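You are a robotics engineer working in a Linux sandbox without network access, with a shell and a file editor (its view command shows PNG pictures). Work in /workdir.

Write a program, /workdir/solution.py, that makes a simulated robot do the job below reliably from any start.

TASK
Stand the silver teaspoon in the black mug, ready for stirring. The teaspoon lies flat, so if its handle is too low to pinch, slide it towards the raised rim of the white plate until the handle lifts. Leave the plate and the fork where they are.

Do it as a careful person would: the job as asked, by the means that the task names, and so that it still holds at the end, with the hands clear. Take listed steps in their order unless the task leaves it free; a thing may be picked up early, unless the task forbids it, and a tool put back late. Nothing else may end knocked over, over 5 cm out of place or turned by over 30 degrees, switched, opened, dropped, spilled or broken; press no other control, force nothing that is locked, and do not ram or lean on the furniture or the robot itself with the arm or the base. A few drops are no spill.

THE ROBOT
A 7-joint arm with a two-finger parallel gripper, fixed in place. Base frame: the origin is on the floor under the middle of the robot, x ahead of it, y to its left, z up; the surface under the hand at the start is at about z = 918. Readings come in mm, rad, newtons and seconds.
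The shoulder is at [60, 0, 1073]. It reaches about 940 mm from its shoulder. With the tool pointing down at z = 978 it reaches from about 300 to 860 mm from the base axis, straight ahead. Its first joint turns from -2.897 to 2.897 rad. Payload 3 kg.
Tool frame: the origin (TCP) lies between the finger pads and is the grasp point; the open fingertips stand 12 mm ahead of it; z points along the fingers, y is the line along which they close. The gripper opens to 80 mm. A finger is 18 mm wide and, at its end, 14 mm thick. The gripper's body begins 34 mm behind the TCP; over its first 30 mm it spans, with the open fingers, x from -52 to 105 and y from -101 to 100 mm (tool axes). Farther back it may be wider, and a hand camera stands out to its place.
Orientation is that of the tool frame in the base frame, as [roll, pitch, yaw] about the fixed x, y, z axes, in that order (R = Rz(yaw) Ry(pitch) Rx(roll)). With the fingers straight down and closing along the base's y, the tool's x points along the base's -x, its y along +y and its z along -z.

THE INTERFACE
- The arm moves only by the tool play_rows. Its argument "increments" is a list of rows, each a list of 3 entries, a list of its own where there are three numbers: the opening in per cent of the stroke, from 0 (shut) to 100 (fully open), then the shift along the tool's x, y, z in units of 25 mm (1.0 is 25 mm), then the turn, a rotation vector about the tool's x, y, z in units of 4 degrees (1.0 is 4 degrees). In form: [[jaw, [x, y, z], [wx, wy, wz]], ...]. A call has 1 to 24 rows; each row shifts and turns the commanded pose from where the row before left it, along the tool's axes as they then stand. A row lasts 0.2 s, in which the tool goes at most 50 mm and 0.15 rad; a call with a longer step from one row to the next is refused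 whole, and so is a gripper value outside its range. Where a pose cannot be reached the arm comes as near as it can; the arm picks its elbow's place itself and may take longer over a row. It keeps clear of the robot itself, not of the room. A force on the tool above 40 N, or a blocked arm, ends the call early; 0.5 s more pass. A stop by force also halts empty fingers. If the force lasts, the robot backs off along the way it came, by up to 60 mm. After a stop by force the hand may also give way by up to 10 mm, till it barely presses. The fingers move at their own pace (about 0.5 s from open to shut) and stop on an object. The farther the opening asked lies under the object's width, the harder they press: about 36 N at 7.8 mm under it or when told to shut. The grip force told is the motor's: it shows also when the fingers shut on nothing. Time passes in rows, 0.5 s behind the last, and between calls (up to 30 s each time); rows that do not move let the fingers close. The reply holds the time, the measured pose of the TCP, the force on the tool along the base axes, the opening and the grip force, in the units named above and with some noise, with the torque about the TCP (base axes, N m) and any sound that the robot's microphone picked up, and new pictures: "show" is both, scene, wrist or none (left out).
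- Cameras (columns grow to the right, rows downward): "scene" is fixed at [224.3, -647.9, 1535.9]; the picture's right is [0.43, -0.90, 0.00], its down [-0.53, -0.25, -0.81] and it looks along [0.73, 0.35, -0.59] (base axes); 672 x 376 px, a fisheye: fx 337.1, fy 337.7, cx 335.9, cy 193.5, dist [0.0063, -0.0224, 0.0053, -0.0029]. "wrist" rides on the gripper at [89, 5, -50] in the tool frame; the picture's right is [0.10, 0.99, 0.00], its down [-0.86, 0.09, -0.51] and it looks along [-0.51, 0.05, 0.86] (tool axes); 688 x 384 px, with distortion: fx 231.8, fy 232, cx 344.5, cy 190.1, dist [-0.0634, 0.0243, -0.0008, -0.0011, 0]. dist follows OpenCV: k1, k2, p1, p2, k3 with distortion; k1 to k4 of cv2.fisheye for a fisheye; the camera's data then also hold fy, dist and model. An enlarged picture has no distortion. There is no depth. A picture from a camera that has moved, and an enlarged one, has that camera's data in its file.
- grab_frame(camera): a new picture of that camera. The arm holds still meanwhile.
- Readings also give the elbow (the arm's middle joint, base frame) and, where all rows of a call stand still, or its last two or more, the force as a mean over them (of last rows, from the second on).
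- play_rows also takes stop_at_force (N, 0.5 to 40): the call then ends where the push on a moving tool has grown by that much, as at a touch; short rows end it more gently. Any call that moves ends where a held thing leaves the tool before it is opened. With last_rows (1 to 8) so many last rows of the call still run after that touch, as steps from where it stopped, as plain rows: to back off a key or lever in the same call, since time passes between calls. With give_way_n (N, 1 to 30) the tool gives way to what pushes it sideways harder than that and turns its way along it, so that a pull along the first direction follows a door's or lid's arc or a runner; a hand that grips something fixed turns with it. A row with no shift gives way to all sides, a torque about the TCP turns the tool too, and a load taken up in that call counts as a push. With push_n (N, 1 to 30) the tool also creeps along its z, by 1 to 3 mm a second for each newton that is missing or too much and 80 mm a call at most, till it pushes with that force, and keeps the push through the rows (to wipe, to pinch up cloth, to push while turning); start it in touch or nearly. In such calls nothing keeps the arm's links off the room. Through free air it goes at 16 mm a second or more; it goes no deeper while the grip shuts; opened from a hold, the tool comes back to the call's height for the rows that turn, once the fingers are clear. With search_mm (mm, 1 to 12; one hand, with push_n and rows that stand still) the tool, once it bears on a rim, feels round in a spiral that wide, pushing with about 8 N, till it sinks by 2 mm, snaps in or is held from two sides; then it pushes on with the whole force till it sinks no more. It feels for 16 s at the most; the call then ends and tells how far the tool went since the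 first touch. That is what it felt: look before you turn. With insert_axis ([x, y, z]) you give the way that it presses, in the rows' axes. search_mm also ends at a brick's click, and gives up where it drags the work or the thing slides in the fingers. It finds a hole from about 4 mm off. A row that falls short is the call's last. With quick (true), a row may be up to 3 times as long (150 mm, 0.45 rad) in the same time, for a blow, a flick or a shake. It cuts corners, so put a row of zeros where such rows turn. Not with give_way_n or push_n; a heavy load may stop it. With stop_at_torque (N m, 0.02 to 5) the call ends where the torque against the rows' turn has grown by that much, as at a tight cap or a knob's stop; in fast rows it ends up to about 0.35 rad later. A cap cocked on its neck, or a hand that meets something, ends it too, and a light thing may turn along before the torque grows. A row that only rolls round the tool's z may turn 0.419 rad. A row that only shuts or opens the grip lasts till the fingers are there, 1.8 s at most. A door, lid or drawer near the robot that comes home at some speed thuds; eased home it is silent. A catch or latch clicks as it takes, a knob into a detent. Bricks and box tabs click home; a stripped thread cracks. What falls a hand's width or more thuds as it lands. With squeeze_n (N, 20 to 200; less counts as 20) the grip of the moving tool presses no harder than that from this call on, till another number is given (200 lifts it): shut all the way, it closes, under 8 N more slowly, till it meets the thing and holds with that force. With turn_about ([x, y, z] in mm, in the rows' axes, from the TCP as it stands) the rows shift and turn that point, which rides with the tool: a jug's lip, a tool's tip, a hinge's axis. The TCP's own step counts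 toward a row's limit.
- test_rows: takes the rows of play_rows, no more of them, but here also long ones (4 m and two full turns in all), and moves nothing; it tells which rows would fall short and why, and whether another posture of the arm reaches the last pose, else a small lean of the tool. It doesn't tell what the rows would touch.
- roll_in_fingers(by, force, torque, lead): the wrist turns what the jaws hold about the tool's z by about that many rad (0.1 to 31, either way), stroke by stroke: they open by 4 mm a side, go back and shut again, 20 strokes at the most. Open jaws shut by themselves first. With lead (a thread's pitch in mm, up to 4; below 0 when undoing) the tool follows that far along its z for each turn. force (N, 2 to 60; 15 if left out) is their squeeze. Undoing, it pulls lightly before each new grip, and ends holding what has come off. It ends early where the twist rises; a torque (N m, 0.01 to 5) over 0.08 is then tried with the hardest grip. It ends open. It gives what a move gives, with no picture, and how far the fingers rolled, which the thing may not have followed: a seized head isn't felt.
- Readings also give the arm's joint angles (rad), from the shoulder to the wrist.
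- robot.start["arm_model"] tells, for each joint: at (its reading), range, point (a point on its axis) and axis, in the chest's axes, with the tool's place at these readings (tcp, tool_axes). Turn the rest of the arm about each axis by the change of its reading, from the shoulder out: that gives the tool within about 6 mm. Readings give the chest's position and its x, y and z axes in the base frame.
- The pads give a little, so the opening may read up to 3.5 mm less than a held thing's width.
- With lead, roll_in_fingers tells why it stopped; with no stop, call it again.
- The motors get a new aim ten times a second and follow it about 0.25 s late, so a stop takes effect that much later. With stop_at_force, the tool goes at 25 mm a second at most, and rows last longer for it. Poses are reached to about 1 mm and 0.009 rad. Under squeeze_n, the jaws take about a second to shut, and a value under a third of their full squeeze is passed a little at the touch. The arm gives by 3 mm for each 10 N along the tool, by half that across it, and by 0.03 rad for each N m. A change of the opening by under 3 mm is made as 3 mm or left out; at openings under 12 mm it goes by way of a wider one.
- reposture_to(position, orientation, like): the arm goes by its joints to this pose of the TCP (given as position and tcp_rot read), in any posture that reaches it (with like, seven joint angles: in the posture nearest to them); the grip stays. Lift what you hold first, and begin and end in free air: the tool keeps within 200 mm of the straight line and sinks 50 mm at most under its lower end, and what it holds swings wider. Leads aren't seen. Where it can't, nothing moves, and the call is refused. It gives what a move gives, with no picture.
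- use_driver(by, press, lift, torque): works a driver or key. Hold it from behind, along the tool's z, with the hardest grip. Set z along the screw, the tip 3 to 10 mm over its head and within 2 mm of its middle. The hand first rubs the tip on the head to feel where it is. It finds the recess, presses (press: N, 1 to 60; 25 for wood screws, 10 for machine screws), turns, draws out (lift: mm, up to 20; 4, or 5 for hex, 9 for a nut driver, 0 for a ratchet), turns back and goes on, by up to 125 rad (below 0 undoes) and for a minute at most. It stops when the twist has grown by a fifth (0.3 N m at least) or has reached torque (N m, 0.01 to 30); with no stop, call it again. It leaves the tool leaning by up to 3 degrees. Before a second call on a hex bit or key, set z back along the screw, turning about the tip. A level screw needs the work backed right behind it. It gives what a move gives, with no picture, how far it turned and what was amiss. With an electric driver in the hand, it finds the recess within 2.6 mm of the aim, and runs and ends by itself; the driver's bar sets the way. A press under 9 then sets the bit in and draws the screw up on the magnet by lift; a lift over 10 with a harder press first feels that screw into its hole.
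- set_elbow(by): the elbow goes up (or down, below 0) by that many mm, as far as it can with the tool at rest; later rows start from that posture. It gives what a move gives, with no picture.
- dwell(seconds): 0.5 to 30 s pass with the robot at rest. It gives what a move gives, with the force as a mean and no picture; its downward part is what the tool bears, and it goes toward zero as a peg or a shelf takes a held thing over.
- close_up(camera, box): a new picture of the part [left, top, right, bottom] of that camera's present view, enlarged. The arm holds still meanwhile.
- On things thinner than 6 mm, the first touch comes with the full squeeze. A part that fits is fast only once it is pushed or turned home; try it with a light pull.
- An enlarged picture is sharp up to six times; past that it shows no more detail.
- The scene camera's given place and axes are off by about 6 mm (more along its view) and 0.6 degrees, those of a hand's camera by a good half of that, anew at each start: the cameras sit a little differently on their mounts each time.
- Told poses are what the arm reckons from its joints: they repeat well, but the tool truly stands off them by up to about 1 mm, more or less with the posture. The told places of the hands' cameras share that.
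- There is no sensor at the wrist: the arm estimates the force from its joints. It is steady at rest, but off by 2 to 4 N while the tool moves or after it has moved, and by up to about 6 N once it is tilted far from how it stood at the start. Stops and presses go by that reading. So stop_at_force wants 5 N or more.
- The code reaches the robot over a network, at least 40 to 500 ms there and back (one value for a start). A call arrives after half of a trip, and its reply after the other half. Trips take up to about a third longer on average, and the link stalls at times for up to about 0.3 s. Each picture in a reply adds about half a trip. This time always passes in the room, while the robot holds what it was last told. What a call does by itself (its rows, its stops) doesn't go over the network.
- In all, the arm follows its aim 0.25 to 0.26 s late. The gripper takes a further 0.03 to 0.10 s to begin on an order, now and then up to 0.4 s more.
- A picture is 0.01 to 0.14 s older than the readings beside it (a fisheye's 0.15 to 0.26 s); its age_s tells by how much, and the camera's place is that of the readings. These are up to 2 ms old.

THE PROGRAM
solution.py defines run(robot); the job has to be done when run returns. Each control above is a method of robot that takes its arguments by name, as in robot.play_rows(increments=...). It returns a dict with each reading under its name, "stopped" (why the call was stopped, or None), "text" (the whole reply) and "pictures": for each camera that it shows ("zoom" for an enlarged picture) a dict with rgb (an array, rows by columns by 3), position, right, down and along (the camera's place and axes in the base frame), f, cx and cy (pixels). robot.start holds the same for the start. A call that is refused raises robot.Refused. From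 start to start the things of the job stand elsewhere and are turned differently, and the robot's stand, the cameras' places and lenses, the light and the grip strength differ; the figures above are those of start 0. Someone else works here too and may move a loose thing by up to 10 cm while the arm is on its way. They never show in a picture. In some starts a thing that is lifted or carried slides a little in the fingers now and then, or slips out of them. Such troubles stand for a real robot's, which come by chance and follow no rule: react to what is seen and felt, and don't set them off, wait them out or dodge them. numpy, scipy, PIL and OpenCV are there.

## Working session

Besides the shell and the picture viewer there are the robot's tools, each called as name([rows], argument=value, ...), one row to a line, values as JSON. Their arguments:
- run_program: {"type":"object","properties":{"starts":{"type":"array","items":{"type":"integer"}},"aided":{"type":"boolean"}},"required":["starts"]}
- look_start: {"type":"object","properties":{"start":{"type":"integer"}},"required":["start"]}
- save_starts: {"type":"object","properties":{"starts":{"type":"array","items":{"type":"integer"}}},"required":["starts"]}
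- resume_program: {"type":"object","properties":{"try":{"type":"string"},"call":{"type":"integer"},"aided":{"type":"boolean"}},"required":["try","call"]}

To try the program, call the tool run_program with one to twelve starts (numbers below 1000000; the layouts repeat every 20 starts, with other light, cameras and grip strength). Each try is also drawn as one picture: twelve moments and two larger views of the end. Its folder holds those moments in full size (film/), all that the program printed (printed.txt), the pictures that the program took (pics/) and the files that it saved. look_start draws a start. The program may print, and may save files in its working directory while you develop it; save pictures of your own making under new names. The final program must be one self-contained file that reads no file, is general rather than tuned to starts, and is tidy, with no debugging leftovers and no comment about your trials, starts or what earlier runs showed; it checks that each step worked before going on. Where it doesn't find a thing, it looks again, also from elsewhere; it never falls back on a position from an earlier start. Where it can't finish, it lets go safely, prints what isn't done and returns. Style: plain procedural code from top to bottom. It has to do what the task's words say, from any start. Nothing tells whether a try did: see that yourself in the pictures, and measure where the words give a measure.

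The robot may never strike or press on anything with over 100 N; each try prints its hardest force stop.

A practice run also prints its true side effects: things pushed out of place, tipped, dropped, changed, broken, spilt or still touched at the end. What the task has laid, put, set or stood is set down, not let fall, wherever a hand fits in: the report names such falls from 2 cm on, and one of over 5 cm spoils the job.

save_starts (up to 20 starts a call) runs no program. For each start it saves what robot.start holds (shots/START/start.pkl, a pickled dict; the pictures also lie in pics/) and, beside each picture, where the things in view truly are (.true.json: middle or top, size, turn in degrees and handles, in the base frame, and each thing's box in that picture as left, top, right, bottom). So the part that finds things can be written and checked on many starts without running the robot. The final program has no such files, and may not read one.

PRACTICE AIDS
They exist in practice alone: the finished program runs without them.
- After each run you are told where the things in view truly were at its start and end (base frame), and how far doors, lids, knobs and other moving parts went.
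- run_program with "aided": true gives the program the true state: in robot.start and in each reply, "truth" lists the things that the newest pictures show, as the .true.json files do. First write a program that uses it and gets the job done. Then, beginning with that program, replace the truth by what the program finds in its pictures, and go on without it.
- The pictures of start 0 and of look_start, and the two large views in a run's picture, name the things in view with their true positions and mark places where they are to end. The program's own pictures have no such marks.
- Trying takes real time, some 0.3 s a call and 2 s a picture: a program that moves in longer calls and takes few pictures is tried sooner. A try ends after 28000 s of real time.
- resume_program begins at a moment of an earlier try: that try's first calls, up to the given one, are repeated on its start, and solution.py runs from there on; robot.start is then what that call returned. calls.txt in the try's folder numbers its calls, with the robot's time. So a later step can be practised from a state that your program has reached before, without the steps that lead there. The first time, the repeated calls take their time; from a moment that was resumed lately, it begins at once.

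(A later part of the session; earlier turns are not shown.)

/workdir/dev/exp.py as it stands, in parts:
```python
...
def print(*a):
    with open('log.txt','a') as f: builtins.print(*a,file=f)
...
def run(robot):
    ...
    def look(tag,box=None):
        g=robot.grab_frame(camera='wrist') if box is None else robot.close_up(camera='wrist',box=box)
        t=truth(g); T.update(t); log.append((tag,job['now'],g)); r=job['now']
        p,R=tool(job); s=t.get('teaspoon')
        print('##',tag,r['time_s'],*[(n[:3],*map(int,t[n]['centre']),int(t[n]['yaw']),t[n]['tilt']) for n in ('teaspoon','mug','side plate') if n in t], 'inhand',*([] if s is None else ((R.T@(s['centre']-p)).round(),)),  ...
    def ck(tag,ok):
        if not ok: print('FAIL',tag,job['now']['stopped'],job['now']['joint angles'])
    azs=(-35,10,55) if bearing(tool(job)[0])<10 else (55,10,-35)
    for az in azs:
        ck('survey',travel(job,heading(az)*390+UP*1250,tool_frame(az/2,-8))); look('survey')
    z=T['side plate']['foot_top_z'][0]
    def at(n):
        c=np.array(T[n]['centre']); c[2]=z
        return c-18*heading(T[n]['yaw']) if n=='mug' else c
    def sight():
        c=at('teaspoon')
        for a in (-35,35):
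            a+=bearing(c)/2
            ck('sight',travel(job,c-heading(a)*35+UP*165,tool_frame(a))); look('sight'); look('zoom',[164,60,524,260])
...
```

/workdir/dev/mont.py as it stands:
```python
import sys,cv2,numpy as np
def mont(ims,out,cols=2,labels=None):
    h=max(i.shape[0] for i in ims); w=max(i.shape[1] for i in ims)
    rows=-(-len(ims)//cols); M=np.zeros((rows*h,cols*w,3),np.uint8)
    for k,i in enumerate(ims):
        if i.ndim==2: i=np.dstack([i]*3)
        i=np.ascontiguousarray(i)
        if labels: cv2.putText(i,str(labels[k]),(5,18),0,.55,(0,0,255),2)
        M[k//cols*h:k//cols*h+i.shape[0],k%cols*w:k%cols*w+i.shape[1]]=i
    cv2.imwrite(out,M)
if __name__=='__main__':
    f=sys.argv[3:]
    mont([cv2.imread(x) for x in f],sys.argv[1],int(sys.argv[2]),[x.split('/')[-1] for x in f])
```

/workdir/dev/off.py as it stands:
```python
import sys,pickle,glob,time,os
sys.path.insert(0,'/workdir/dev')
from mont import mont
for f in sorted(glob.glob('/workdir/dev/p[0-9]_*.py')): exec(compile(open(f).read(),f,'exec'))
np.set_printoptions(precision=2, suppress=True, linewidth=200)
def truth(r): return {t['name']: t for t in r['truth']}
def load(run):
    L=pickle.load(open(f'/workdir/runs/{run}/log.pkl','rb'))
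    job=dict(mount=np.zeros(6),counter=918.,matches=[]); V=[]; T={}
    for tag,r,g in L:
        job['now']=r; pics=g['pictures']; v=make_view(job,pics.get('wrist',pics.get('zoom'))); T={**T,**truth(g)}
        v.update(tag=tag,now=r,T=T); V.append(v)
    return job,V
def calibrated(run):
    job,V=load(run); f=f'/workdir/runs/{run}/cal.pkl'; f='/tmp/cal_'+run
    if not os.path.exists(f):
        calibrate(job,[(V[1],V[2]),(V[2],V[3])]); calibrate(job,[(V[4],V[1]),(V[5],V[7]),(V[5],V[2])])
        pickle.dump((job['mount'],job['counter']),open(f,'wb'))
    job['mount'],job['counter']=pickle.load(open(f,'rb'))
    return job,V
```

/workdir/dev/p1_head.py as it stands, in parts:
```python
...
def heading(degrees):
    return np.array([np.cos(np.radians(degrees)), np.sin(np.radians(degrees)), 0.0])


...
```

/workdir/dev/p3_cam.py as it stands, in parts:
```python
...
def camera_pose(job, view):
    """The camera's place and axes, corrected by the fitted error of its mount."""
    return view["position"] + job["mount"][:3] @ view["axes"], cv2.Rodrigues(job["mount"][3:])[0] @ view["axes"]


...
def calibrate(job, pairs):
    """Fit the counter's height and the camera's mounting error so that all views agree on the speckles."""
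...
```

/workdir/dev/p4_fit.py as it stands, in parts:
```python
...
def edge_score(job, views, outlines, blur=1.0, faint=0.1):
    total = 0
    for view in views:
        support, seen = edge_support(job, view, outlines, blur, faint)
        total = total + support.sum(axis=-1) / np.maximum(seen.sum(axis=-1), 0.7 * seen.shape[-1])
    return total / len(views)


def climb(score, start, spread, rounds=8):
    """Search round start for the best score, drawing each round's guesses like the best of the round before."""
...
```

```bash
cd /workdir; for s in 21 22 23 24 25 26 30 31 32 36 38 14; do echo "== $s"; grep -E "FAIL|turn|gripped|high|facing|short|down|height" runs/012_start$s/log.txt | sed -E "s/\('mug[^)]*\)//; s/\('sid[^)]*\)//" | cut -c1-260; done
```

```text
== 21
## turn 10
FAIL c None [0.089, -0.323, 0.251, 2.398, 0.093, 1.059, -0.501]
## gripped 55.9 ('tea', 438, 161, 931, 17, 8)   inhand [40.  0. 33.] 9.2 None [ 0.7 -0.3 -0.5  2.8 -2.3  0.1 -1. ]
## high 59.2 ('tea', 491, 177, 1017, 17, 46)   inhand [39. -1. 34.] 9.2 None [ 1.2 -0.5 -0.8  2.5 -0.4  1.1 -2.8]
## facing 66.5 ('tea', 494, 176, 1040, -157, 87)   inhand [39.  0. 33.] 9.2 None [ 0.2 -0.4  0.2  2.8 -0.1  0.1  0.2]
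## short 70.7 ('tea', 527, 609, 1107, -174, 88)   inhand [39. -0. 33.] 9.2 None [ 0.3  0.6  0.9  1.5 -1.1  1.   1.3]
## down 84.5 ('tea', 596, 629, 987, -164, 87)   inhand [40. -0. 34.] 9.2 STOP [ 0.4  0.8  0.7  1.3 -1.3  0.9  1.3]
## height 127.5
== 22
## turn -20
## gripped 55.6 ('tea', 356, 227, 931, -21, 9)   inhand [40.  0. 33.] 8.8 None [ 0.8 -0.4  0.1  2.9 -1.   0.7 -1. ]
FAIL f stopped in row 5: the held thing left the tool; the commanded pose is now the measured one [0.92, -0.499, -0.042, 2.883, -0.782, 0.742, -1.309]
## high 57.4 ('tea', 353, 229, 931, -21, 8)   inhand [ 7. -1. 55.] 0.0 STOP [ 0.9 -0.5 -0.   2.9 -0.8  0.7 -1.3]
== 23
## turn 0
## gripped 64.0 ('tea', 385, 500, 937, 4, 8)   inhand [39. -1. 34.] 8.5 None [ 0.7  0.2  0.5  2.3 -1.2  0.7 -1.1]
## high 67.0 ('tea', 436, 504, 1023, 4, 48)   inhand [35. -0. 35.] 8.5 None [ 0.4  0.2  0.6  1.9 -0.1  1.1 -2.1]
## facing 74.5 ('tea', 453, 507, 1052, 32, 95)   inhand [28.  0. 35.] 8.3 None [ 0.5  0.   0.4  2.2 -0.8  0.3  1. ]
## short 77.5 ('tea', 304, 689, 1121, 42, 94)   inhand [25.  1. 33.] 7.8 None [ 0.9  0.3  0.5  1.7 -0.9  0.8  1.2]
## down 94.2 ('tea', 355, 724, 992, -149, 80)   inhand [24.  1. 33.] 7.8 None [ 0.9  0.7  0.5  1.4 -0.8  0.8  1. ]
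## height 115.5
== 24
## turn -20
## gripped 58.9 ('tea', 379, 230, 943, -16, 8)   inhand [39.  0. 35.] 9.0 None [ 0.3 -0.5  0.6  2.9 -0.8  0.5 -1.2]
## high 61.9 ('tea', 430, 214, 1030, -16, 46)   inhand [39. -0. 34.] 9.0 None [ 0.7 -0.4 -0.1  2.5 -0.1  1.  -2.2]
## facing 66.6 ('tea', 436, 206, 1052, -134, 88)   inhand [40. -1. 34.] 8.7 None [ 0.4 -0.6  0.2  2.9  0.6  0.2 -0.5]
## short 71.3 ('tea', 292, 652, 1121, -142, 87)   inhand [40. -1. 34.] 8.7 None [-0.6 -0.6  1.7  1.8  0.2  0.6  0.6]
## down 84.8 ('tea', 349, 691, 1000, -140, 86)   inhand [39. -1. 34.] 8.7 STOP [-1.  -0.8  2.1  1.7  0.4  0.4  0.5]
## height 127.5
== 25
## turn -10
## gripped 59.2 ('tea', 444, 162, 925, -16, 8)   inhand [38. -1. 35.] 8.6 None [ 0.6 -0.3 -0.1  2.9 -1.4  0.5 -1. ]
FAIL f stopped in row 8: the held thing left the tool; the commanded pose is now the measured one [0.855, -0.447, -0.424, 2.702, -0.503, 0.73, -2.058]
## high 61.8 ('tea', 448, 162, 925, -14, 11)   inhand [-10.  -0.  86.] 0.0 STOP [ 0.9 -0.4 -0.4  2.7 -0.5  0.7 -2.1]
== 26
## turn -10
## gripped 56.6 ('tea', 398, 249, 941, -5, 8)   inhand [40. -0. 33.] 9.2 None [ 0.6 -0.3  0.2  2.9 -1.3  0.5 -1.1]
## high 59.4 ('tea', 454, 246, 1029, -5, 45)   inhand [40. -1. 33.] 9.2 None [ 1.  -0.4 -0.4  2.5 -0.2  1.  -2.3]
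## facing 64.0 ('tea', 459, 239, 1050, -147, 87)   inhand [40. -0. 33.] 9.2 None [ 0.6 -0.5  0.   2.8  0.4  0.1 -0.4]
## short 68.0 ('tea', 202, 573, 1114, -156, 88)   inhand [40. -0. 33.] 9.2 None [ 0.  -0.5  1.3  2.2  0.1  0.5  0.7]
## down 80.3 ('tea', 258, 616, 998, -154, 87)   inhand [39. -0. 33.] 9.2 STOP [-0.6 -0.5  1.9  2.2 -0.   0.3  0.8]
## height 128.0
== 30
## turn 0
## gripped 60.1 ('tea', 577, -396, 940, -6, 8)   inhand [40.  1. 34.] 9.1 None [-0.9  0.2  0.2  2.2  1.2  0.3  1.4]
## high 63.6 ('tea', 632, -401, 1027, -6, 46)   inhand [40. -1. 34.] 9.1 None [ 0.3  1.  -1.5  1.5  1.   1.5  2.1]
## facing 70.9 ('tea', 636, -399, 1047, 137, 88)   inhand [39.  0. 34.] 9.1 None [ 0.4  0.5 -1.2  1.9  1.2  0.5 -1. ]
## short 75.7 ('tea', 646, 88, 1113, 146, 88)   inhand [40.  1. 33.] 9.1 None [ 1.8  1.  -1.8  2.2  0.9  0.7  0.1]
## down 89.2 ('tea', 715, 57, 997, 151, 87)   inhand [40.  1. 34.] 9.1 STOP [ 1.4  0.9 -1.4  2.1  1.   0.5 -0. ]
## height 128.5
== 31
## turn 0
FAIL c None [0.787, -0.436, -0.543, 2.431, -0.241, 1.103, -0.33]
FAIL d None [0.771, -0.742, -0.592, 3.026, -1.459, 0.555, -1.532]
## gripped 55.3 ('tea', 440, 108, 935, -1, 8)   inhand [39. -0. 33.] 9.2 None [ 0.7 -0.5 -0.6  3.  -1.9  0.3 -1.3]
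FAIL f stopped in row 5: the held thing left the tool; the commanded pose is now the measured one [0.698, -0.651, -0.548, 2.988, -1.101, 0.445, -2.03]
## high 57.1 ('tea', 436, 109, 935, 0, 9)   inhand [ 5. -0. 57.] 0.0 STOP [ 0.7 -0.7 -0.5  3.  -1.1  0.4 -2. ]
== 32
## turn 0
## gripped 53.5 ('tea', 489, 200, 931, -5, 8)   inhand [40.  1. 34.] 9.2 None [ 0.9 -0.2 -0.5  2.7 -1.6  0.4 -1.1]
## high 56.3 ('tea', 544, 194, 1018, -7, 45)   inhand [39.  1. 33.] 9.2 None [ 1.3 -0.2 -0.8  2.3 -0.2  1.  -2.5]
## facing 63.6 ('tea', 548, 194, 1039, 177, 87)   inhand [40.  1. 33.] 9.2 None [ 0.4 -0.3 -0.1  2.6 -0.7  0.1  0.7]
## short 66.3 ('tea', 433, 439, 1105, 180, 87)   inhand [40.  1. 34.] 9.2 None [ 0.6 -0.2  0.3  2.2 -0.7  0.6  1.2]
## down 78.2 ('tea', 502, 452, 988, -178, 87)   inhand [40.  1. 33.] 9.2 STOP [ 0.5  0.1  0.3  2.1 -1.1  0.5  1.5]
## height 128.70000000000005
== 36
## turn 0
FAIL c None [0.267, -0.436, -0.204, 2.501, -0.091, 1.073, -0.534]
FAIL d None [0.764, -0.888, -0.679, 3.033, -1.358, 0.796, -1.372]
FAIL e None [0.763, -0.887, -0.677, 3.033, -1.356, 0.796, -1.372]
## gripped 53.0 ('tea', 429, 49, 928, -6, 8)   inhand [-12. -10.  70.] 0.0 None [ 0.8 -0.9 -0.7  3.  -1.4  0.8 -1.4]
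FAIL f None [0.763, -0.888, -0.677, 3.033, -1.356, 0.796, -1.372]
## high 54.2 ('tea', 429, 49, 928, -6, 8)   inhand [-12. -10.  70.] 0.0 None [ 0.8 -0.9 -0.7  3.  -1.4  0.8 -1.4]
== 38
## turn 0
## gripped 62.1 ('tea', 556, 202, 929, -5, 9)   inhand [40. -0. 35.] 8.6 None [ 1.1 -0.  -0.7  2.6 -1.6  0.3 -1.1]
## high 65.3 ('tea', 611, 198, 1015, -5, 46)   inhand [39.  0. 34.] 8.6 None [ 1.3  0.1 -1.   2.1  0.   1.  -2.7]
## facing 74.3 ('tea', 617, 194, 1038, -158, 88)   inhand [38. -1. 34.] 8.6 None [ 1.1 -0.1 -0.8  2.3 -1.   0.3  1.1]
## short 77.4 ('tea', 663, 438, 1104, -159, 88)   inhand [39. -1. 34.] 8.6 None [ 1.2  0.4 -0.6  1.6 -0.4  0.6  0.9]
## down 91.3 ('tea', 733, 440, 985, -171, 85)   inhand [39. -1. 35.] 8.6 STOP [ 1.   0.7 -0.5  1.5 -0.2  0.5  0.8]
## height 127.29999999999995
== 14
## turn 0
## gripped 56.4 ('tea', 457, 182, 937, -4, 8)   inhand [39. -0. 34.] 8.7 None [ 1.  -0.4 -0.6  2.9 -1.7  0.5 -1.2]
## high 59.1 ('tea', 511, 178, 1023, -3, 46)   inhand [39. -0. 34.] 8.7 None [ 1.4 -0.5 -0.9  2.4 -0.4  1.1 -2.3]
## facing 66.0 ('tea', 517, 175, 1046, -150, 88)   inhand [38. -1. 34.] 8.7 None [ 0.3 -0.4 -0.   2.7 -0.5  0.1  0.6]
## short 69.0 ('tea', 459, 458, 1112, -155, 88)   inhand [39. -1. 34.] 8.6 None [ 0.4 -0.1  0.5  2.1 -0.7  0.6  1.2]
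## down 81.3 ('tea', 527, 473, 993, -158, 85)   inhand [39. -1. 34.] 8.6 STOP [ 0.4  0.2  0.4  2.  -1.   0.5  1.4]
## height 126.79999999999995
```

View /workdir/runs/012_start24/film.png

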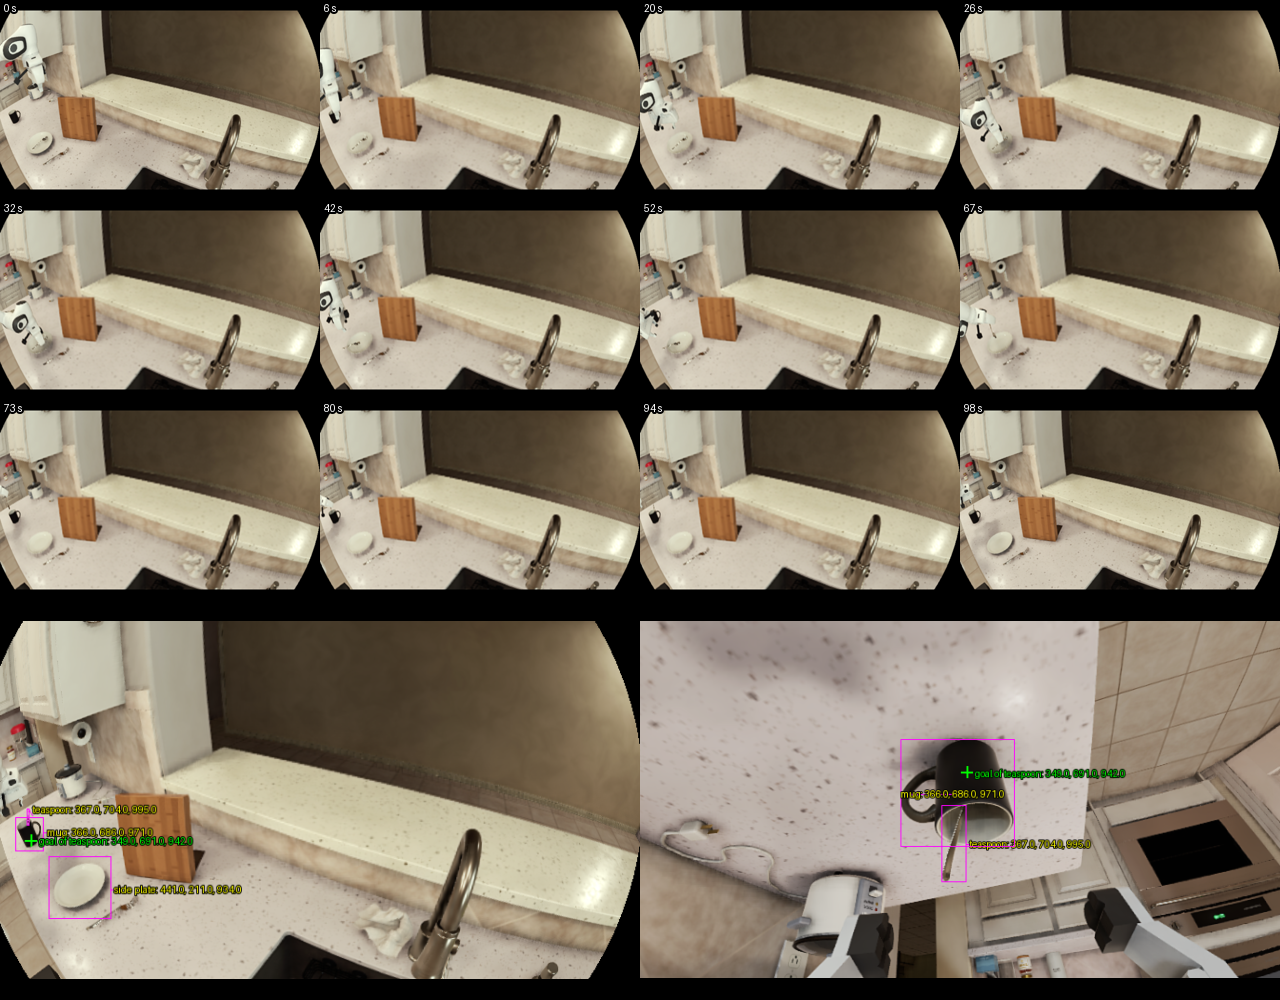

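```bash
cd /workdir; cut -c1-200 runs/012_start24/calls.txt | tail -32; cut -c1-250 runs/012_start24/log.txt | tail -12; cat > dev/t.py <<'E'
from off import *
for run in sorted(glob.glob('/workdir/runs/01[12]_*')):
    L=pickle.load(open(run+'/log.pkl','rb'))
    print(run[-11:],[ (t[:3],int(r['elbow'][2])) for t,r,g in L if t!='zoom'])
E
python dev/t.py | tr -d "'(),"
```

```text
28 42.2 s grab_frame
29 42.5 s close_up
30 45.5 s play_rows
31 45.8 s grab_frame
32 46.1 s close_up
33 51.8 s play_rows
34 52.9 s play_rows
35 54.5 s play_rows
36 54.7 s grab_frame
37 57.7 s play_rows
38 58.9 s play_rows
39 59.1 s grab_frame
40 61.9 s play_rows
41 62.2 s grab_frame
42 66.6 s play_rows
43 66.8 s grab_frame
44 71.3 s play_rows
45 71.5 s grab_frame
46 73.0 s play_rows
47 73.2 s grab_frame
48 74.3 s play_rows
49 77.0 s play_rows
50 77.2 s grab_frame
51 80.3 s play_rows
52 84.8 s play_rows
53 85.0 s grab_frame
54 86.5 s play_rows
55 88.4 s play_rows
56 93.6 s play_rows
57 93.8 s grab_frame
58 98.1 s play_rows
59 98.3 s grab_frame
## zoom 45.5 ('tea', 379, 230, 943, -16, 8) ('mug', 366, 686, 971, -17, 0) ('sid', 441, 211, 934, 4, 0) inhand [ -7.  59. 146.] 80.1 None [ 0.2 -0.5  0.2  2.5  0.1  1.1 -0.5]
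## hover2 54.5 ('tea', 379, 230, 943, -16, 8) ('mug', 366, 686, 971, -17, 0) ('sid', 441, 211, 934, 4, 0) inhand [14.  1. 66.] 31.6 None [ 0.5 -0.6  0.5  2.9 -0.7  0.6 -1.4]
## gripped 58.9 ('tea', 379, 230, 943, -16, 8) ('mug', 366, 686, 971, -17, 0) ('sid', 441, 211, 934, 4, 0) inhand [39.  0. 35.] 9.0 None [ 0.3 -0.5  0.6  2.9 -0.8  0.5 -1.2]
## high 61.9 ('tea', 430, 214, 1030, -16, 46) ('mug', 366, 686, 971, -17, 0) ('sid', 441, 211, 934, 4, 0) inhand [39. -0. 34.] 9.0 None [ 0.7 -0.4 -0.1  2.5 -0.1  1.  -2.2]
## facing 66.6 ('tea', 436, 206, 1052, -134, 88) ('mug', 366, 686, 971, -17, 0) ('sid', 441, 211, 934, 4, 0) inhand [40. -1. 34.] 8.7 None [ 0.4 -0.6  0.2  2.9  0.6  0.2 -0.5]
## short 71.3 ('tea', 292, 652, 1121, -142, 87) ('mug', 366, 686, 971, -17, 0) ('sid', 441, 211, 934, 4, 0) inhand [40. -1. 34.] 8.7 None [-0.6 -0.6  1.7  1.8  0.2  0.6  0.6]
## over 73.0 ('tea', 343, 687, 1117, -141, 87) ('mug', 366, 686, 971, -17, 0) ('sid', 441, 211, 934, 4, 0) inhand [40. -1. 34.] 8.7 None [-0.9 -0.6  1.9  1.6  0.3  0.6  0.5]
## half 77.0 ('tea', 351, 691, 1068, -132, 87) ('mug', 366, 686, 971, -17, 0) ('sid', 441, 211, 934, 4, 0) inhand [39. -0. 35.] 8.7 None [-1.  -0.7  2.   1.7  0.3  0.5  0.5]
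## down 84.8 ('tea', 349, 691, 1000, -140, 86) ('mug', 366, 686, 971, -17, 0) ('sid', 441, 211, 934, 4, 0) inhand [39. -1. 34.] 8.7 STOP [-1.  -0.8  2.1  1.7  0.4  0.4  0.5]
## height 127.5
## end 93.6 ('tea', 367, 704, 995, -144, 68) ('mug', 366, 686, 971, -17, 0) ('sid', 441, 211, 934, 4, 0) inhand [-76.   2. 185.] 79.8 None [-0.7 -0.5  1.8  1.8  0.3  1.   0.5]
## end 98.1 ('tea', 367, 704, 995, -144, 68) ('mug', 366, 686, 971, -17, 0) ('sid', 441, 211, 934, 4, 0) inhand [-71. -10. 185.] 79.8 None [-0.9 -0.2  1.9  1.9  0.3  0.9 -0.5]
/011_start0 [sta 1374 sur 1376 sur 1380 sur 1369 mug 1368 sig 1384 sig 1390 hov 1362 sig 1385 sig 1390 hov 1391 gri 1383 hig 1387 fac 1394 ove 1276 hal 1262 dow 1245 end 1328 end 1303]
011_start17 [sta 1396 sur 1386 sur 1362 sur 1299 mug 1365 sig 1382 sig 1387 hov 1356 sig 1382 sig 1387 hov 1392 gri 1383 hig 1385 fac 1385 ove 1280 hal 1264 dow 1247 end 1334 end 1325]
011_start19 [sta 1397 sur 1380 sur 1342 sur 1347 mug 1388 sig 1335 sig 1324 hov 1288 sig 1334 sig 1324 hov 1369 gri 1356 hig 1258 fac 1348 ove 1392 hal 1384 dow 1370 end 1395 end 1385]
/011_start7 [sta 1396 sur 1385 sur 1356 sur 1291 mug 1373 sig 1388 sig 1371 hov 1395 sig 1388 sig 1367 hov 1382 gri 1390 hig 1340 fac 1371 ove 1399 hal 1398 dow 1393 end 1391 end 1391]
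/011_start8 [sta 1384 sur 1386 sur 1374 sur 1342 mug 1398 sig 1397 sig 1396 hov 1395 sig 1398 sig 1397 hov 1393 gri 1398 hig 1395 fac 1389 ove 1377 hal 1362 dow 1345 end 1392 end 1394]
/011_start9 [sta 1399 sur 1387 sur 1368 sur 1319 mug 1337 sig 1393 sig 1386 hov 1396 sig 1393 sig 1384 hov 1388 gri 1395 hig 1384 sur 1375 sig 1385 sig 1373]
012_start14 [sta 1398 sur 1386 sur 1360 sur 1302 mug 1397 sig 1397 sig 1394 hov 1390 sig 1397 sig 1395 hov 1382 gri 1393 hig 1379 fac 1397 sho 1394 ove 1383 hal 1375 dow 1361 end 1395 end 1399]
012_start21 [sta 1364 sur 1375 sur 1380 sur 1369 mug 1369 sig 1395 sig 1398 hov 1392 sig 1396 sig 1398 hov 1391 gri 1395 hig 1382 fac 1393 sho 1313 ove 1266 hal 1250 dow 1238 end 1304 end 1305]
012_start22 [sta 1393 sur 1383 sur 1377 sur 1356 mug 1399 sig 1390 sig 1386 hov 1398 sig 1391 sig 1387 hov 1390 gri 1398 hig 1389 sur 1383 sig 1373 sig 1371]
012_start23 [sta 1384 sur 1386 sur 1373 sur 1335 mug 1386 sig 1362 sig 1371 hov 1335 sig 1361 sig 1371 hov 1378 gri 1366 hig 1366 fac 1385 sho 1354 ove 1321 hal 1290 dow 1278 end 1353 end 1369]
012_start24 [sta 1399 sur 1374 sur 1380 sur 1371 mug 1392 sig 1385 sig 1391 hov 1397 sig 1387 sig 1391 hov 1378 gri 1386 hig 1394 fac 1377 sho 1331 ove 1308 hal 1294 dow 1275 end 1348 end 1380]
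012_start25 [sta 1397 sur 1384 sur 1375 sur 1343 mug 1394 sig 1399 sig 1398 hov 1392 sig 1398 sig 1398 hov 1392 gri 1399 hig 1391 sur 1381 sig 1390 sig 1391]
012_start26 [sta 1381 sur 1387 sur 1371 sur 1325 mug 1391 sig 1399 sig 1398 hov 1395 sig 1399 sig 1399 hov 1390 gri 1398 hig 1396 fac 1392 sho 1359 ove 1360 hal 1350 dow 1340 end 1383 end 1393]
012_start30 [sta 1399 sur 1383 sur 1372 sur 1347 mug 1389 sig 1335 sig 1324 hov 1288 sig 1334 sig 1323 hov 1371 gri 1359 hig 1243 fac 1334 sho 1271 ove 1274 hal 1267 dow 1254 end 1301 end 1366]
012_start31 [sta 1397 sur 1386 sur 1361 sur 1306 mug 1393 sig 1395 sig 1388 hov 1396 sig 1396 sig 1388 hov 1352 gri 1383 hig 1367 sur 1381 sig 1382 sig 1380]
012_start32 [sta 1395 sur 1386 sur 1360 sur 1299 mug 1393 sig 1396 sig 1396 hov 1379 sig 1396 sig 1396 hov 1396 gri 1397 hig 1392 fac 1400 sho 1398 ove 1390 hal 1385 dow 1375 end 1398 end 1400]
012_start36 [sta 1382 sur 1382 sur 1380 sur 1362 mug 1394 sig 1395 sig 1392 hov 1398 sig 1394 sig 1394 hov 1321 gri 1321 hig 1321 sur 1373 sig 1373 sig 1358]
012_start38 [sta 1397 sur 1385 sur 1352 sur 1285 mug 1382 sig 1380 sig 1384 hov 1347 sig 1382 sig 1385 hov 1395 gri 1389 hig 1386 fac 1392 sho 1341 ove 1304 hal 1288 dow 1271 end 1343 end 1358]
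```

```bash
cd /workdir; cat > dev/t.py <<'E'
from off import *
for run in sorted(glob.glob('/workdir/runs/01[12]_*')):
    L=pickle.load(open(run+'/log.pkl','rb'))
    for t,r,g in L:
        if t=='down': print(run[-11:],r['stopped'],r['contact_force'])
L=pickle.load(open('/workdir/runs/012_start24/log.pkl','rb'))
for t,r,g in L: print(t,r['position'],r['contact_force'],r['stopped'])
E
python dev/t.py; head -28 runs/012_start24/calls.txt | tr '\n' ';'; echo; head -28 runs/012_start26/calls.txt | tr '\n' ';'
```

```text
/011_start0 stopped in row 19: the force on the tool changed by as much as was asked; the commanded pose now lies on the row's line, as far along as the tool got [-0.1, -2.2, -0.1]
011_start17 stopped in row 17: the force on the tool changed by as much as was asked; the commanded pose now lies on the row's line, as far along as the tool got [1.1, 0.8, 4.1]
011_start19 stopped in row 21: the force on the tool changed by as much as was asked; the commanded pose now lies on the row's line, as far along as the tool got [-0.5, 0.7, 1.0]
/011_start7 stopped in row 19: the force on the tool changed by as much as was asked; the commanded pose now lies on the row's line, as far along as the tool got [1.2, -0.4, 0.0]
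/011_start8 stopped in row 17: the force on the tool changed by as much as was asked; the commanded pose now lies on the row's line, as far along as the tool got [-1.2, 1.1, 0.2]
012_start14 stopped in row 19: the force on the tool changed by as much as was asked; the commanded pose now lies on the row's line, as far along as the tool got [1.1, -1.7, 2.5]
012_start21 stopped in row 21: the force on the tool changed by as much as was asked; the commanded pose now lies on the row's line, as far along as the tool got [1.7, 0.2, -0.4]
012_start23 None [0.2, -1.0, 2.8]
012_start24 stopped in row 19: the force on the tool changed by as much as was asked; the commanded pose now lies on the row's line, as far along as the tool got [-3.0, 0.4, 1.9]
012_start26 stopped in row 18: the force on the tool changed by as much as was asked; the commanded pose now lies on the row's line, as far along as the tool got [1.5, -1.5, 0.4]
012_start30 stopped in row 18: the force on the tool changed by as much as was asked; the commanded pose now lies on the row's line, as far along as the tool got [-2.1, -0.7, 1.5]
012_start32 stopped in row 18: the force on the tool changed by as much as was asked; the commanded pose now lies on the row's line, as far along as the tool got [1.2, -0.2, 0.4]
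012_start38 stopped in row 19: the force on the tool changed by as much as was asked; the commanded pose now lies on the row's line, as far along as the tool got [1.3, 0.6, 1.9]
start [540.9, 63.1, 1311.5] [0.0, 0.0, 0.0] None
survey [319.2, -223.4, 1249.7] [-0.2, 0.6, -1.1] None
survey [384.9, 68.1, 1249.3] [0.7, 0.5, -1.4] None
survey [223.3, 318.9, 1251.0] [1.0, -0.4, -1.6] None
mug [235.0, 564.0, 1165.2] [-1.6, 1.2, 1.1] None
sight [409.9, 225.0, 1088.0] [0.1, 0.0, 0.4] None
zoom [409.9, 225.0, 1088.0] [0.1, 0.0, 0.4] None
sight [417.8, 185.5, 1088.3] [0.5, 0.0, -1.1] None
zoom [417.8, 185.5, 1088.3] [0.5, 0.0, -1.1] None
hover [444.5, 211.2, 979.2] [-0.6, 1.0, 0.2] None
sight [408.3, 224.8, 1088.2] [0.4, -0.3, -0.8] None
zoom [408.3, 224.8, 1088.2] [0.4, -0.3, -0.8] None
sight [417.7, 184.8, 1089.0] [0.5, 0.2, 0.1] None
zoom [417.7, 184.8, 1089.0] [0.5, 0.2, 0.1] None
hover2 [329.4, 245.0, 986.8] [-0.3, 1.3, 0.7] None
gripped [328.7, 244.4, 946.0] [-1.2, 0.4, 1.5] None
high [392.7, 224.7, 1064.0] [0.0, 0.7, -1.6] None
facing [440.9, 211.3, 1103.4] [-3.3, 0.8, 0.3] None
short [297.4, 656.0, 1172.8] [-1.6, 0.3, 0.7] None
over [348.3, 690.9, 1168.9] [-2.5, 1.0, 1.3] None
half [355.8, 695.0, 1119.7] [-3.0, 1.2, 1.1] None
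down [354.5, 695.8, 1051.5] [-3.0, 0.4, 1.9] stopped in row 19: the force on the tool changed by as much as was asked; the commanded pose now lies on the row's line, as far along as the tool got
end [254.7, 629.7, 1143.2] [-0.4, 0.1, 0.5] None
end [330.6, 578.5, 1144.0] [0.3, 0.1, 0.1] None
1 3.3 s play_rows;2 3.5 s grab_frame;3 6.4 s play_rows;4 6.6 s grab_frame;5 9.5 s play_rows;6 9.7 s grab_frame;7 12.7 s play_rows;8 12.9 s grab_frame;9 16.4 s play_rows;10 16.6 s grab_frame;11 17.0 s close_up;12 20.0 s play_rows;13 20.2 s grab_frame;14 20.6 s close_up;15 23.0 s play_rows;16 24.3 s play_rows;17 24.6 s grab_frame;18 26.2 s play_rows;19 27.7 s play_rows;20 30.6 s play_rows;21 31.5 s play_rows;22 32.6 s play_rows;23 37.2 s play_rows;24 38.3 s play_rows;25 39.4 s play_rows;26 40.8 s play_rows;27 41.9 s play_rows;28 42.2 s grab_frame;
1 1.7 s play_rows;2 1.9 s grab_frame;3 4.5 s play_rows;4 4.6 s grab_frame;5 7.5 s play_rows;6 7.6 s grab_frame;7 13.0 s play_rows;8 13.9 s play_rows;9 14.0 s grab_frame;10 17.3 s play_rows;11 17.4 s grab_frame;12 17.6 s close_up;13 20.5 s play_rows;14 20.6 s grab_frame;15 20.8 s close_up;16 22.9 s play_rows;17 24.1 s play_rows;18 24.3 s grab_frame;19 25.5 s play_rows;20 27.1 s play_rows;21 29.9 s play_rows;22 30.7 s play_rows;23 31.7 s play_rows;24 36.1 s play_rows;25 36.9 s play_rows;26 37.9 s play_rows;27 39.1 s play_rows;28 40.5 s play_rows;
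```

```bash
cd /workdir; cat > dev/t.py <<'E'
from off import *
def mug_outline(mugs,eye):
    # x,y,z0,rbase,rtop,h
    mugs=np.atleast_2d(mugs); n=len(mugs)
    d=eye[:2]-mugs[:,:2]; face=np.arctan2(d[:,1],d[:,0]); dist=np.linalg.norm(d,axis=1)
    reye=mugs[:,3]+(mugs[:,4]-mugs[:,3])*(eye[2]-mugs[:,2])/mugs[:,5]
    half=np.arccos(np.clip(reye/dist,0,1))
    def pt(ang,h):
        r=mugs[:,3]+(mugs[:,4]-mugs[:,3])*h
        return np.stack([mugs[:,0]+r*np.cos(ang),mugs[:,1]+r*np.sin(ang),mugs[:,2]+h*mugs[:,5]],-1)
    out=[]
    for s in (-1,1):
        for h in np.linspace(.15,.95,12): out.append(np.stack([pt(face+s*half,h),pt(face+s*half,h+.01)],1))
    for t in np.linspace(-.6,.6,12): out.append(np.stack([pt(face+t*half,0),pt(face+t*half+.01,0)],1))
    return np.stack(out,1)
ims=[]
for run in ('011_start8','011_start7','012_start21','012_start23','012_start30','012_start32','012_start38','012_start14'):
    job,V=calibrated(run); T=V[4]['T']; z=T['side plate']['foot_top_z'][0]; m=np.array(T['mug']['centre'])-19*heading(T['mug']['yaw'])
    vs=[v for v in V if v['tag'] in('mug','end')]
    f=lambda g: sum(edge_score(job,[v],mug_outline(np.c_[g,95+z-g[:,2]],camera_pose(job,v)[0]),faint=.5) for v in vs)/len(vs)
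    b=climb(f,np.r_[m[:2],z,36,39],np.array([2,2,2,2,2]))
    print(run,job['counter']-z,b-np.r_[m[:2],z,0,0],f(b[None]))
E
python dev/t.py
```

```text
011_start8 -0.306577804174367 [ 1.05 -0.91  3.12 34.7  39.21] [0.54]
011_start7 0.5130579390115599 [-0.67 -1.25  0.19 35.24 39.77] [0.44]
012_start21 3.007663416634273 [ 0.14  1.33  2.31 35.49 39.75] [0.5]
012_start23 0.37155556247932964 [ 0.28 -2.54  0.21 35.81 39.53] [0.47]
012_start30 -0.0290117350256196 [-0.84  0.78  1.22 35.07 39.78] [0.51]
012_start32 0.4148989970532284 [-0.   -0.55  3.15 35.57 39.08] [0.51]
012_start38 -6.006833692434611 [-2.04  2.58 -2.28 35.94 39.97] [0.5]
012_start14 -0.8530113987944787 [ 0.31  3.41 -0.64 36.09 40.01] [0.5]
```

```bash
cd /workdir; cat > dev/t.py <<'E'
from off import *
for run in sorted(glob.glob('/workdir/runs/01[12]_*')):
    run=run.split('/')[-1]
    job,V=load(run); z=V[5]['T']['side plate']['foot_top_z'][0]; out=[]; t0=time.time()
    for pairs in ([(1,2),(2,3)],[(4,1),(5,7),(5,2)],[(4,5),(4,7)],[(7,1),(7,2),(7,3),(5,1),(5,3),(4,2),(4,3)]):
        calibrate(job,[(V[a],V[b]) for a,b in pairs]); out.append(round(job['counter']-z,1))
    print(run,*out,[len(m[0][1]) for m in job['matches']],job['mount']*[1,1,1,57,57,57],round(time.time()-t0,1))
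E
python dev/t.py
```

```text
011_start0 -0.9 0.9 -1.0 -0.8 [150, 209, 47, 35, 49, 94, 54, 54, 35, 22, 41, 44, 37, 14] [-0.58 -0.97  0.5   0.36  0.46 -0.33] 0.8
011_start17 -3.0 -0.6 0.1 0.7 [100, 192, 62, 55, 52, 60, 76, 57, 39, 32, 56, 79, 82, 11] [ 2.1  -0.3  -2.94  0.   -0.27  0.22] 0.7
011_start19 -0.1 -1.0 -1.1 -0.9 [100, 26, 86, 29, 3, 35, 70, 51, 51, 1, 30, 0, 75, 10] [ 1.84 -3.28  0.98 -0.08 -0.39  0.06] 0.6
011_start7 -1.9 0.5 0.4 0.4 [97, 105, 72, 44, 59, 34, 70, 64, 65, 16, 43, 35, 58, 11] [ 2.55  1.14 -1.06 -0.14  0.13  0.13] 0.6
011_start8 -8.1 -0.3 -1.6 -0.7 [63, 103, 41, 37, 42, 52, 40, 39, 43, 23, 31, 45, 52, 11] [ 0.69 -2.61 -5.96  0.32 -0.22 -0.29] 0.6
011_start9 2.4 0.5 0.8 0.9 [51, 85, 84, 40, 65, 31, 43, 30, 67, 37, 27, 34, 59, 56] [ 1.89 -4.54  0.57 -0.04 -0.06  0.16] 0.6
012_start14 -1.2 -0.9 0.1 0.3 [101, 133, 54, 36, 33, 34, 59, 54, 47, 8, 28, 34, 43, 13] [ 1.05 -3.51 -0.32 -0.18  0.41  0.09] 0.6
012_start21 1.0 3.0 0.2 0.6 [78, 102, 1, 41, 47, 32, 29, 14, 48, 62, 32, 39, 20, 51] [ 0.31  1.09  0.67 -0.12 -0.03  0.01] 0.6
012_start22 -5.5 -0.5 -0.6 -0.5 [93, 168, 73, 61, 94, 57, 46, 51, 70, 34, 60, 79, 74, 28] [-2.8   0.83 -3.79  0.47  0.03 -0.4 ] 0.6
012_start23 -1.9 0.4 -0.5 -0.3 [136, 151, 34, 53, 40, 47, 68, 48, 19, 1, 41, 11, 27, 0] [-1.42  1.63 -1.57  0.63 -0.19  0.1 ] 0.6
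012_start24 -3.7 -3.7 -1.1 -0.7 [156, 112, 0, 33, 64, 40, 43, 6, 41, 77, 52, 55, 92, 123] [-2.2  -1.7  -3.63  0.12 -0.36  0.19] 0.6
012_start25 -7.0 -0.7 -1.1 -0.8 [68, 132, 63, 36, 52, 56, 58, 45, 54, 17, 44, 47, 68, 33] [-0.24 -3.42 -5.07  0.26 -0.1   0.16] 0.6
012_start26 -0.1 -2.0 -2.4 -1.9 [118, 122, 74, 56, 76, 47, 50, 70, 63, 26, 76, 59, 106, 0] [-3.94  0.78  1.73  0.15 -0.16 -0.04] 0.6
012_start30 3.6 -0.0 -0.2 -0.4 [72, 37, 73, 45, 4, 31, 66, 48, 42, 34, 38, 4, 75, 27] [ 3.32  0.22  4.68 -0.2   0.23 -0.02] 0.6
012_start31 0.4 1.4 1.3 1.6 [106, 106, 106, 46, 53, 35, 88, 52, 62, 19, 29, 33, 97, 16] [ 0.3  -5.33 -2.12 -0.    0.12 -0.5 ] 0.6
012_start32 -3.6 0.4 -0.4 -0.1 [81, 141, 33, 19, 35, 26, 34, 29, 39, 11, 18, 28, 40, 7] [-1.18 -0.51 -3.15  0.09 -0.05  0.11] 0.6
012_start36 0.3 1.7 1.1 0.9 [74, 117, 111, 32, 58, 43, 115, 46, 78, 26, 16, 39, 104, 66] [ 4.02 -2.92 -2.01 -0.36  0.05  0.03] 0.6
012_start38 -1.2 -6.0 -2.3 -1.6 [117, 159, 60, 18, 21, 20, 31, 47, 30, 1, 13, 31, 28, 15] [-0.75 -2.3   0.15  0.09  0.15  0.01] 0.6
```

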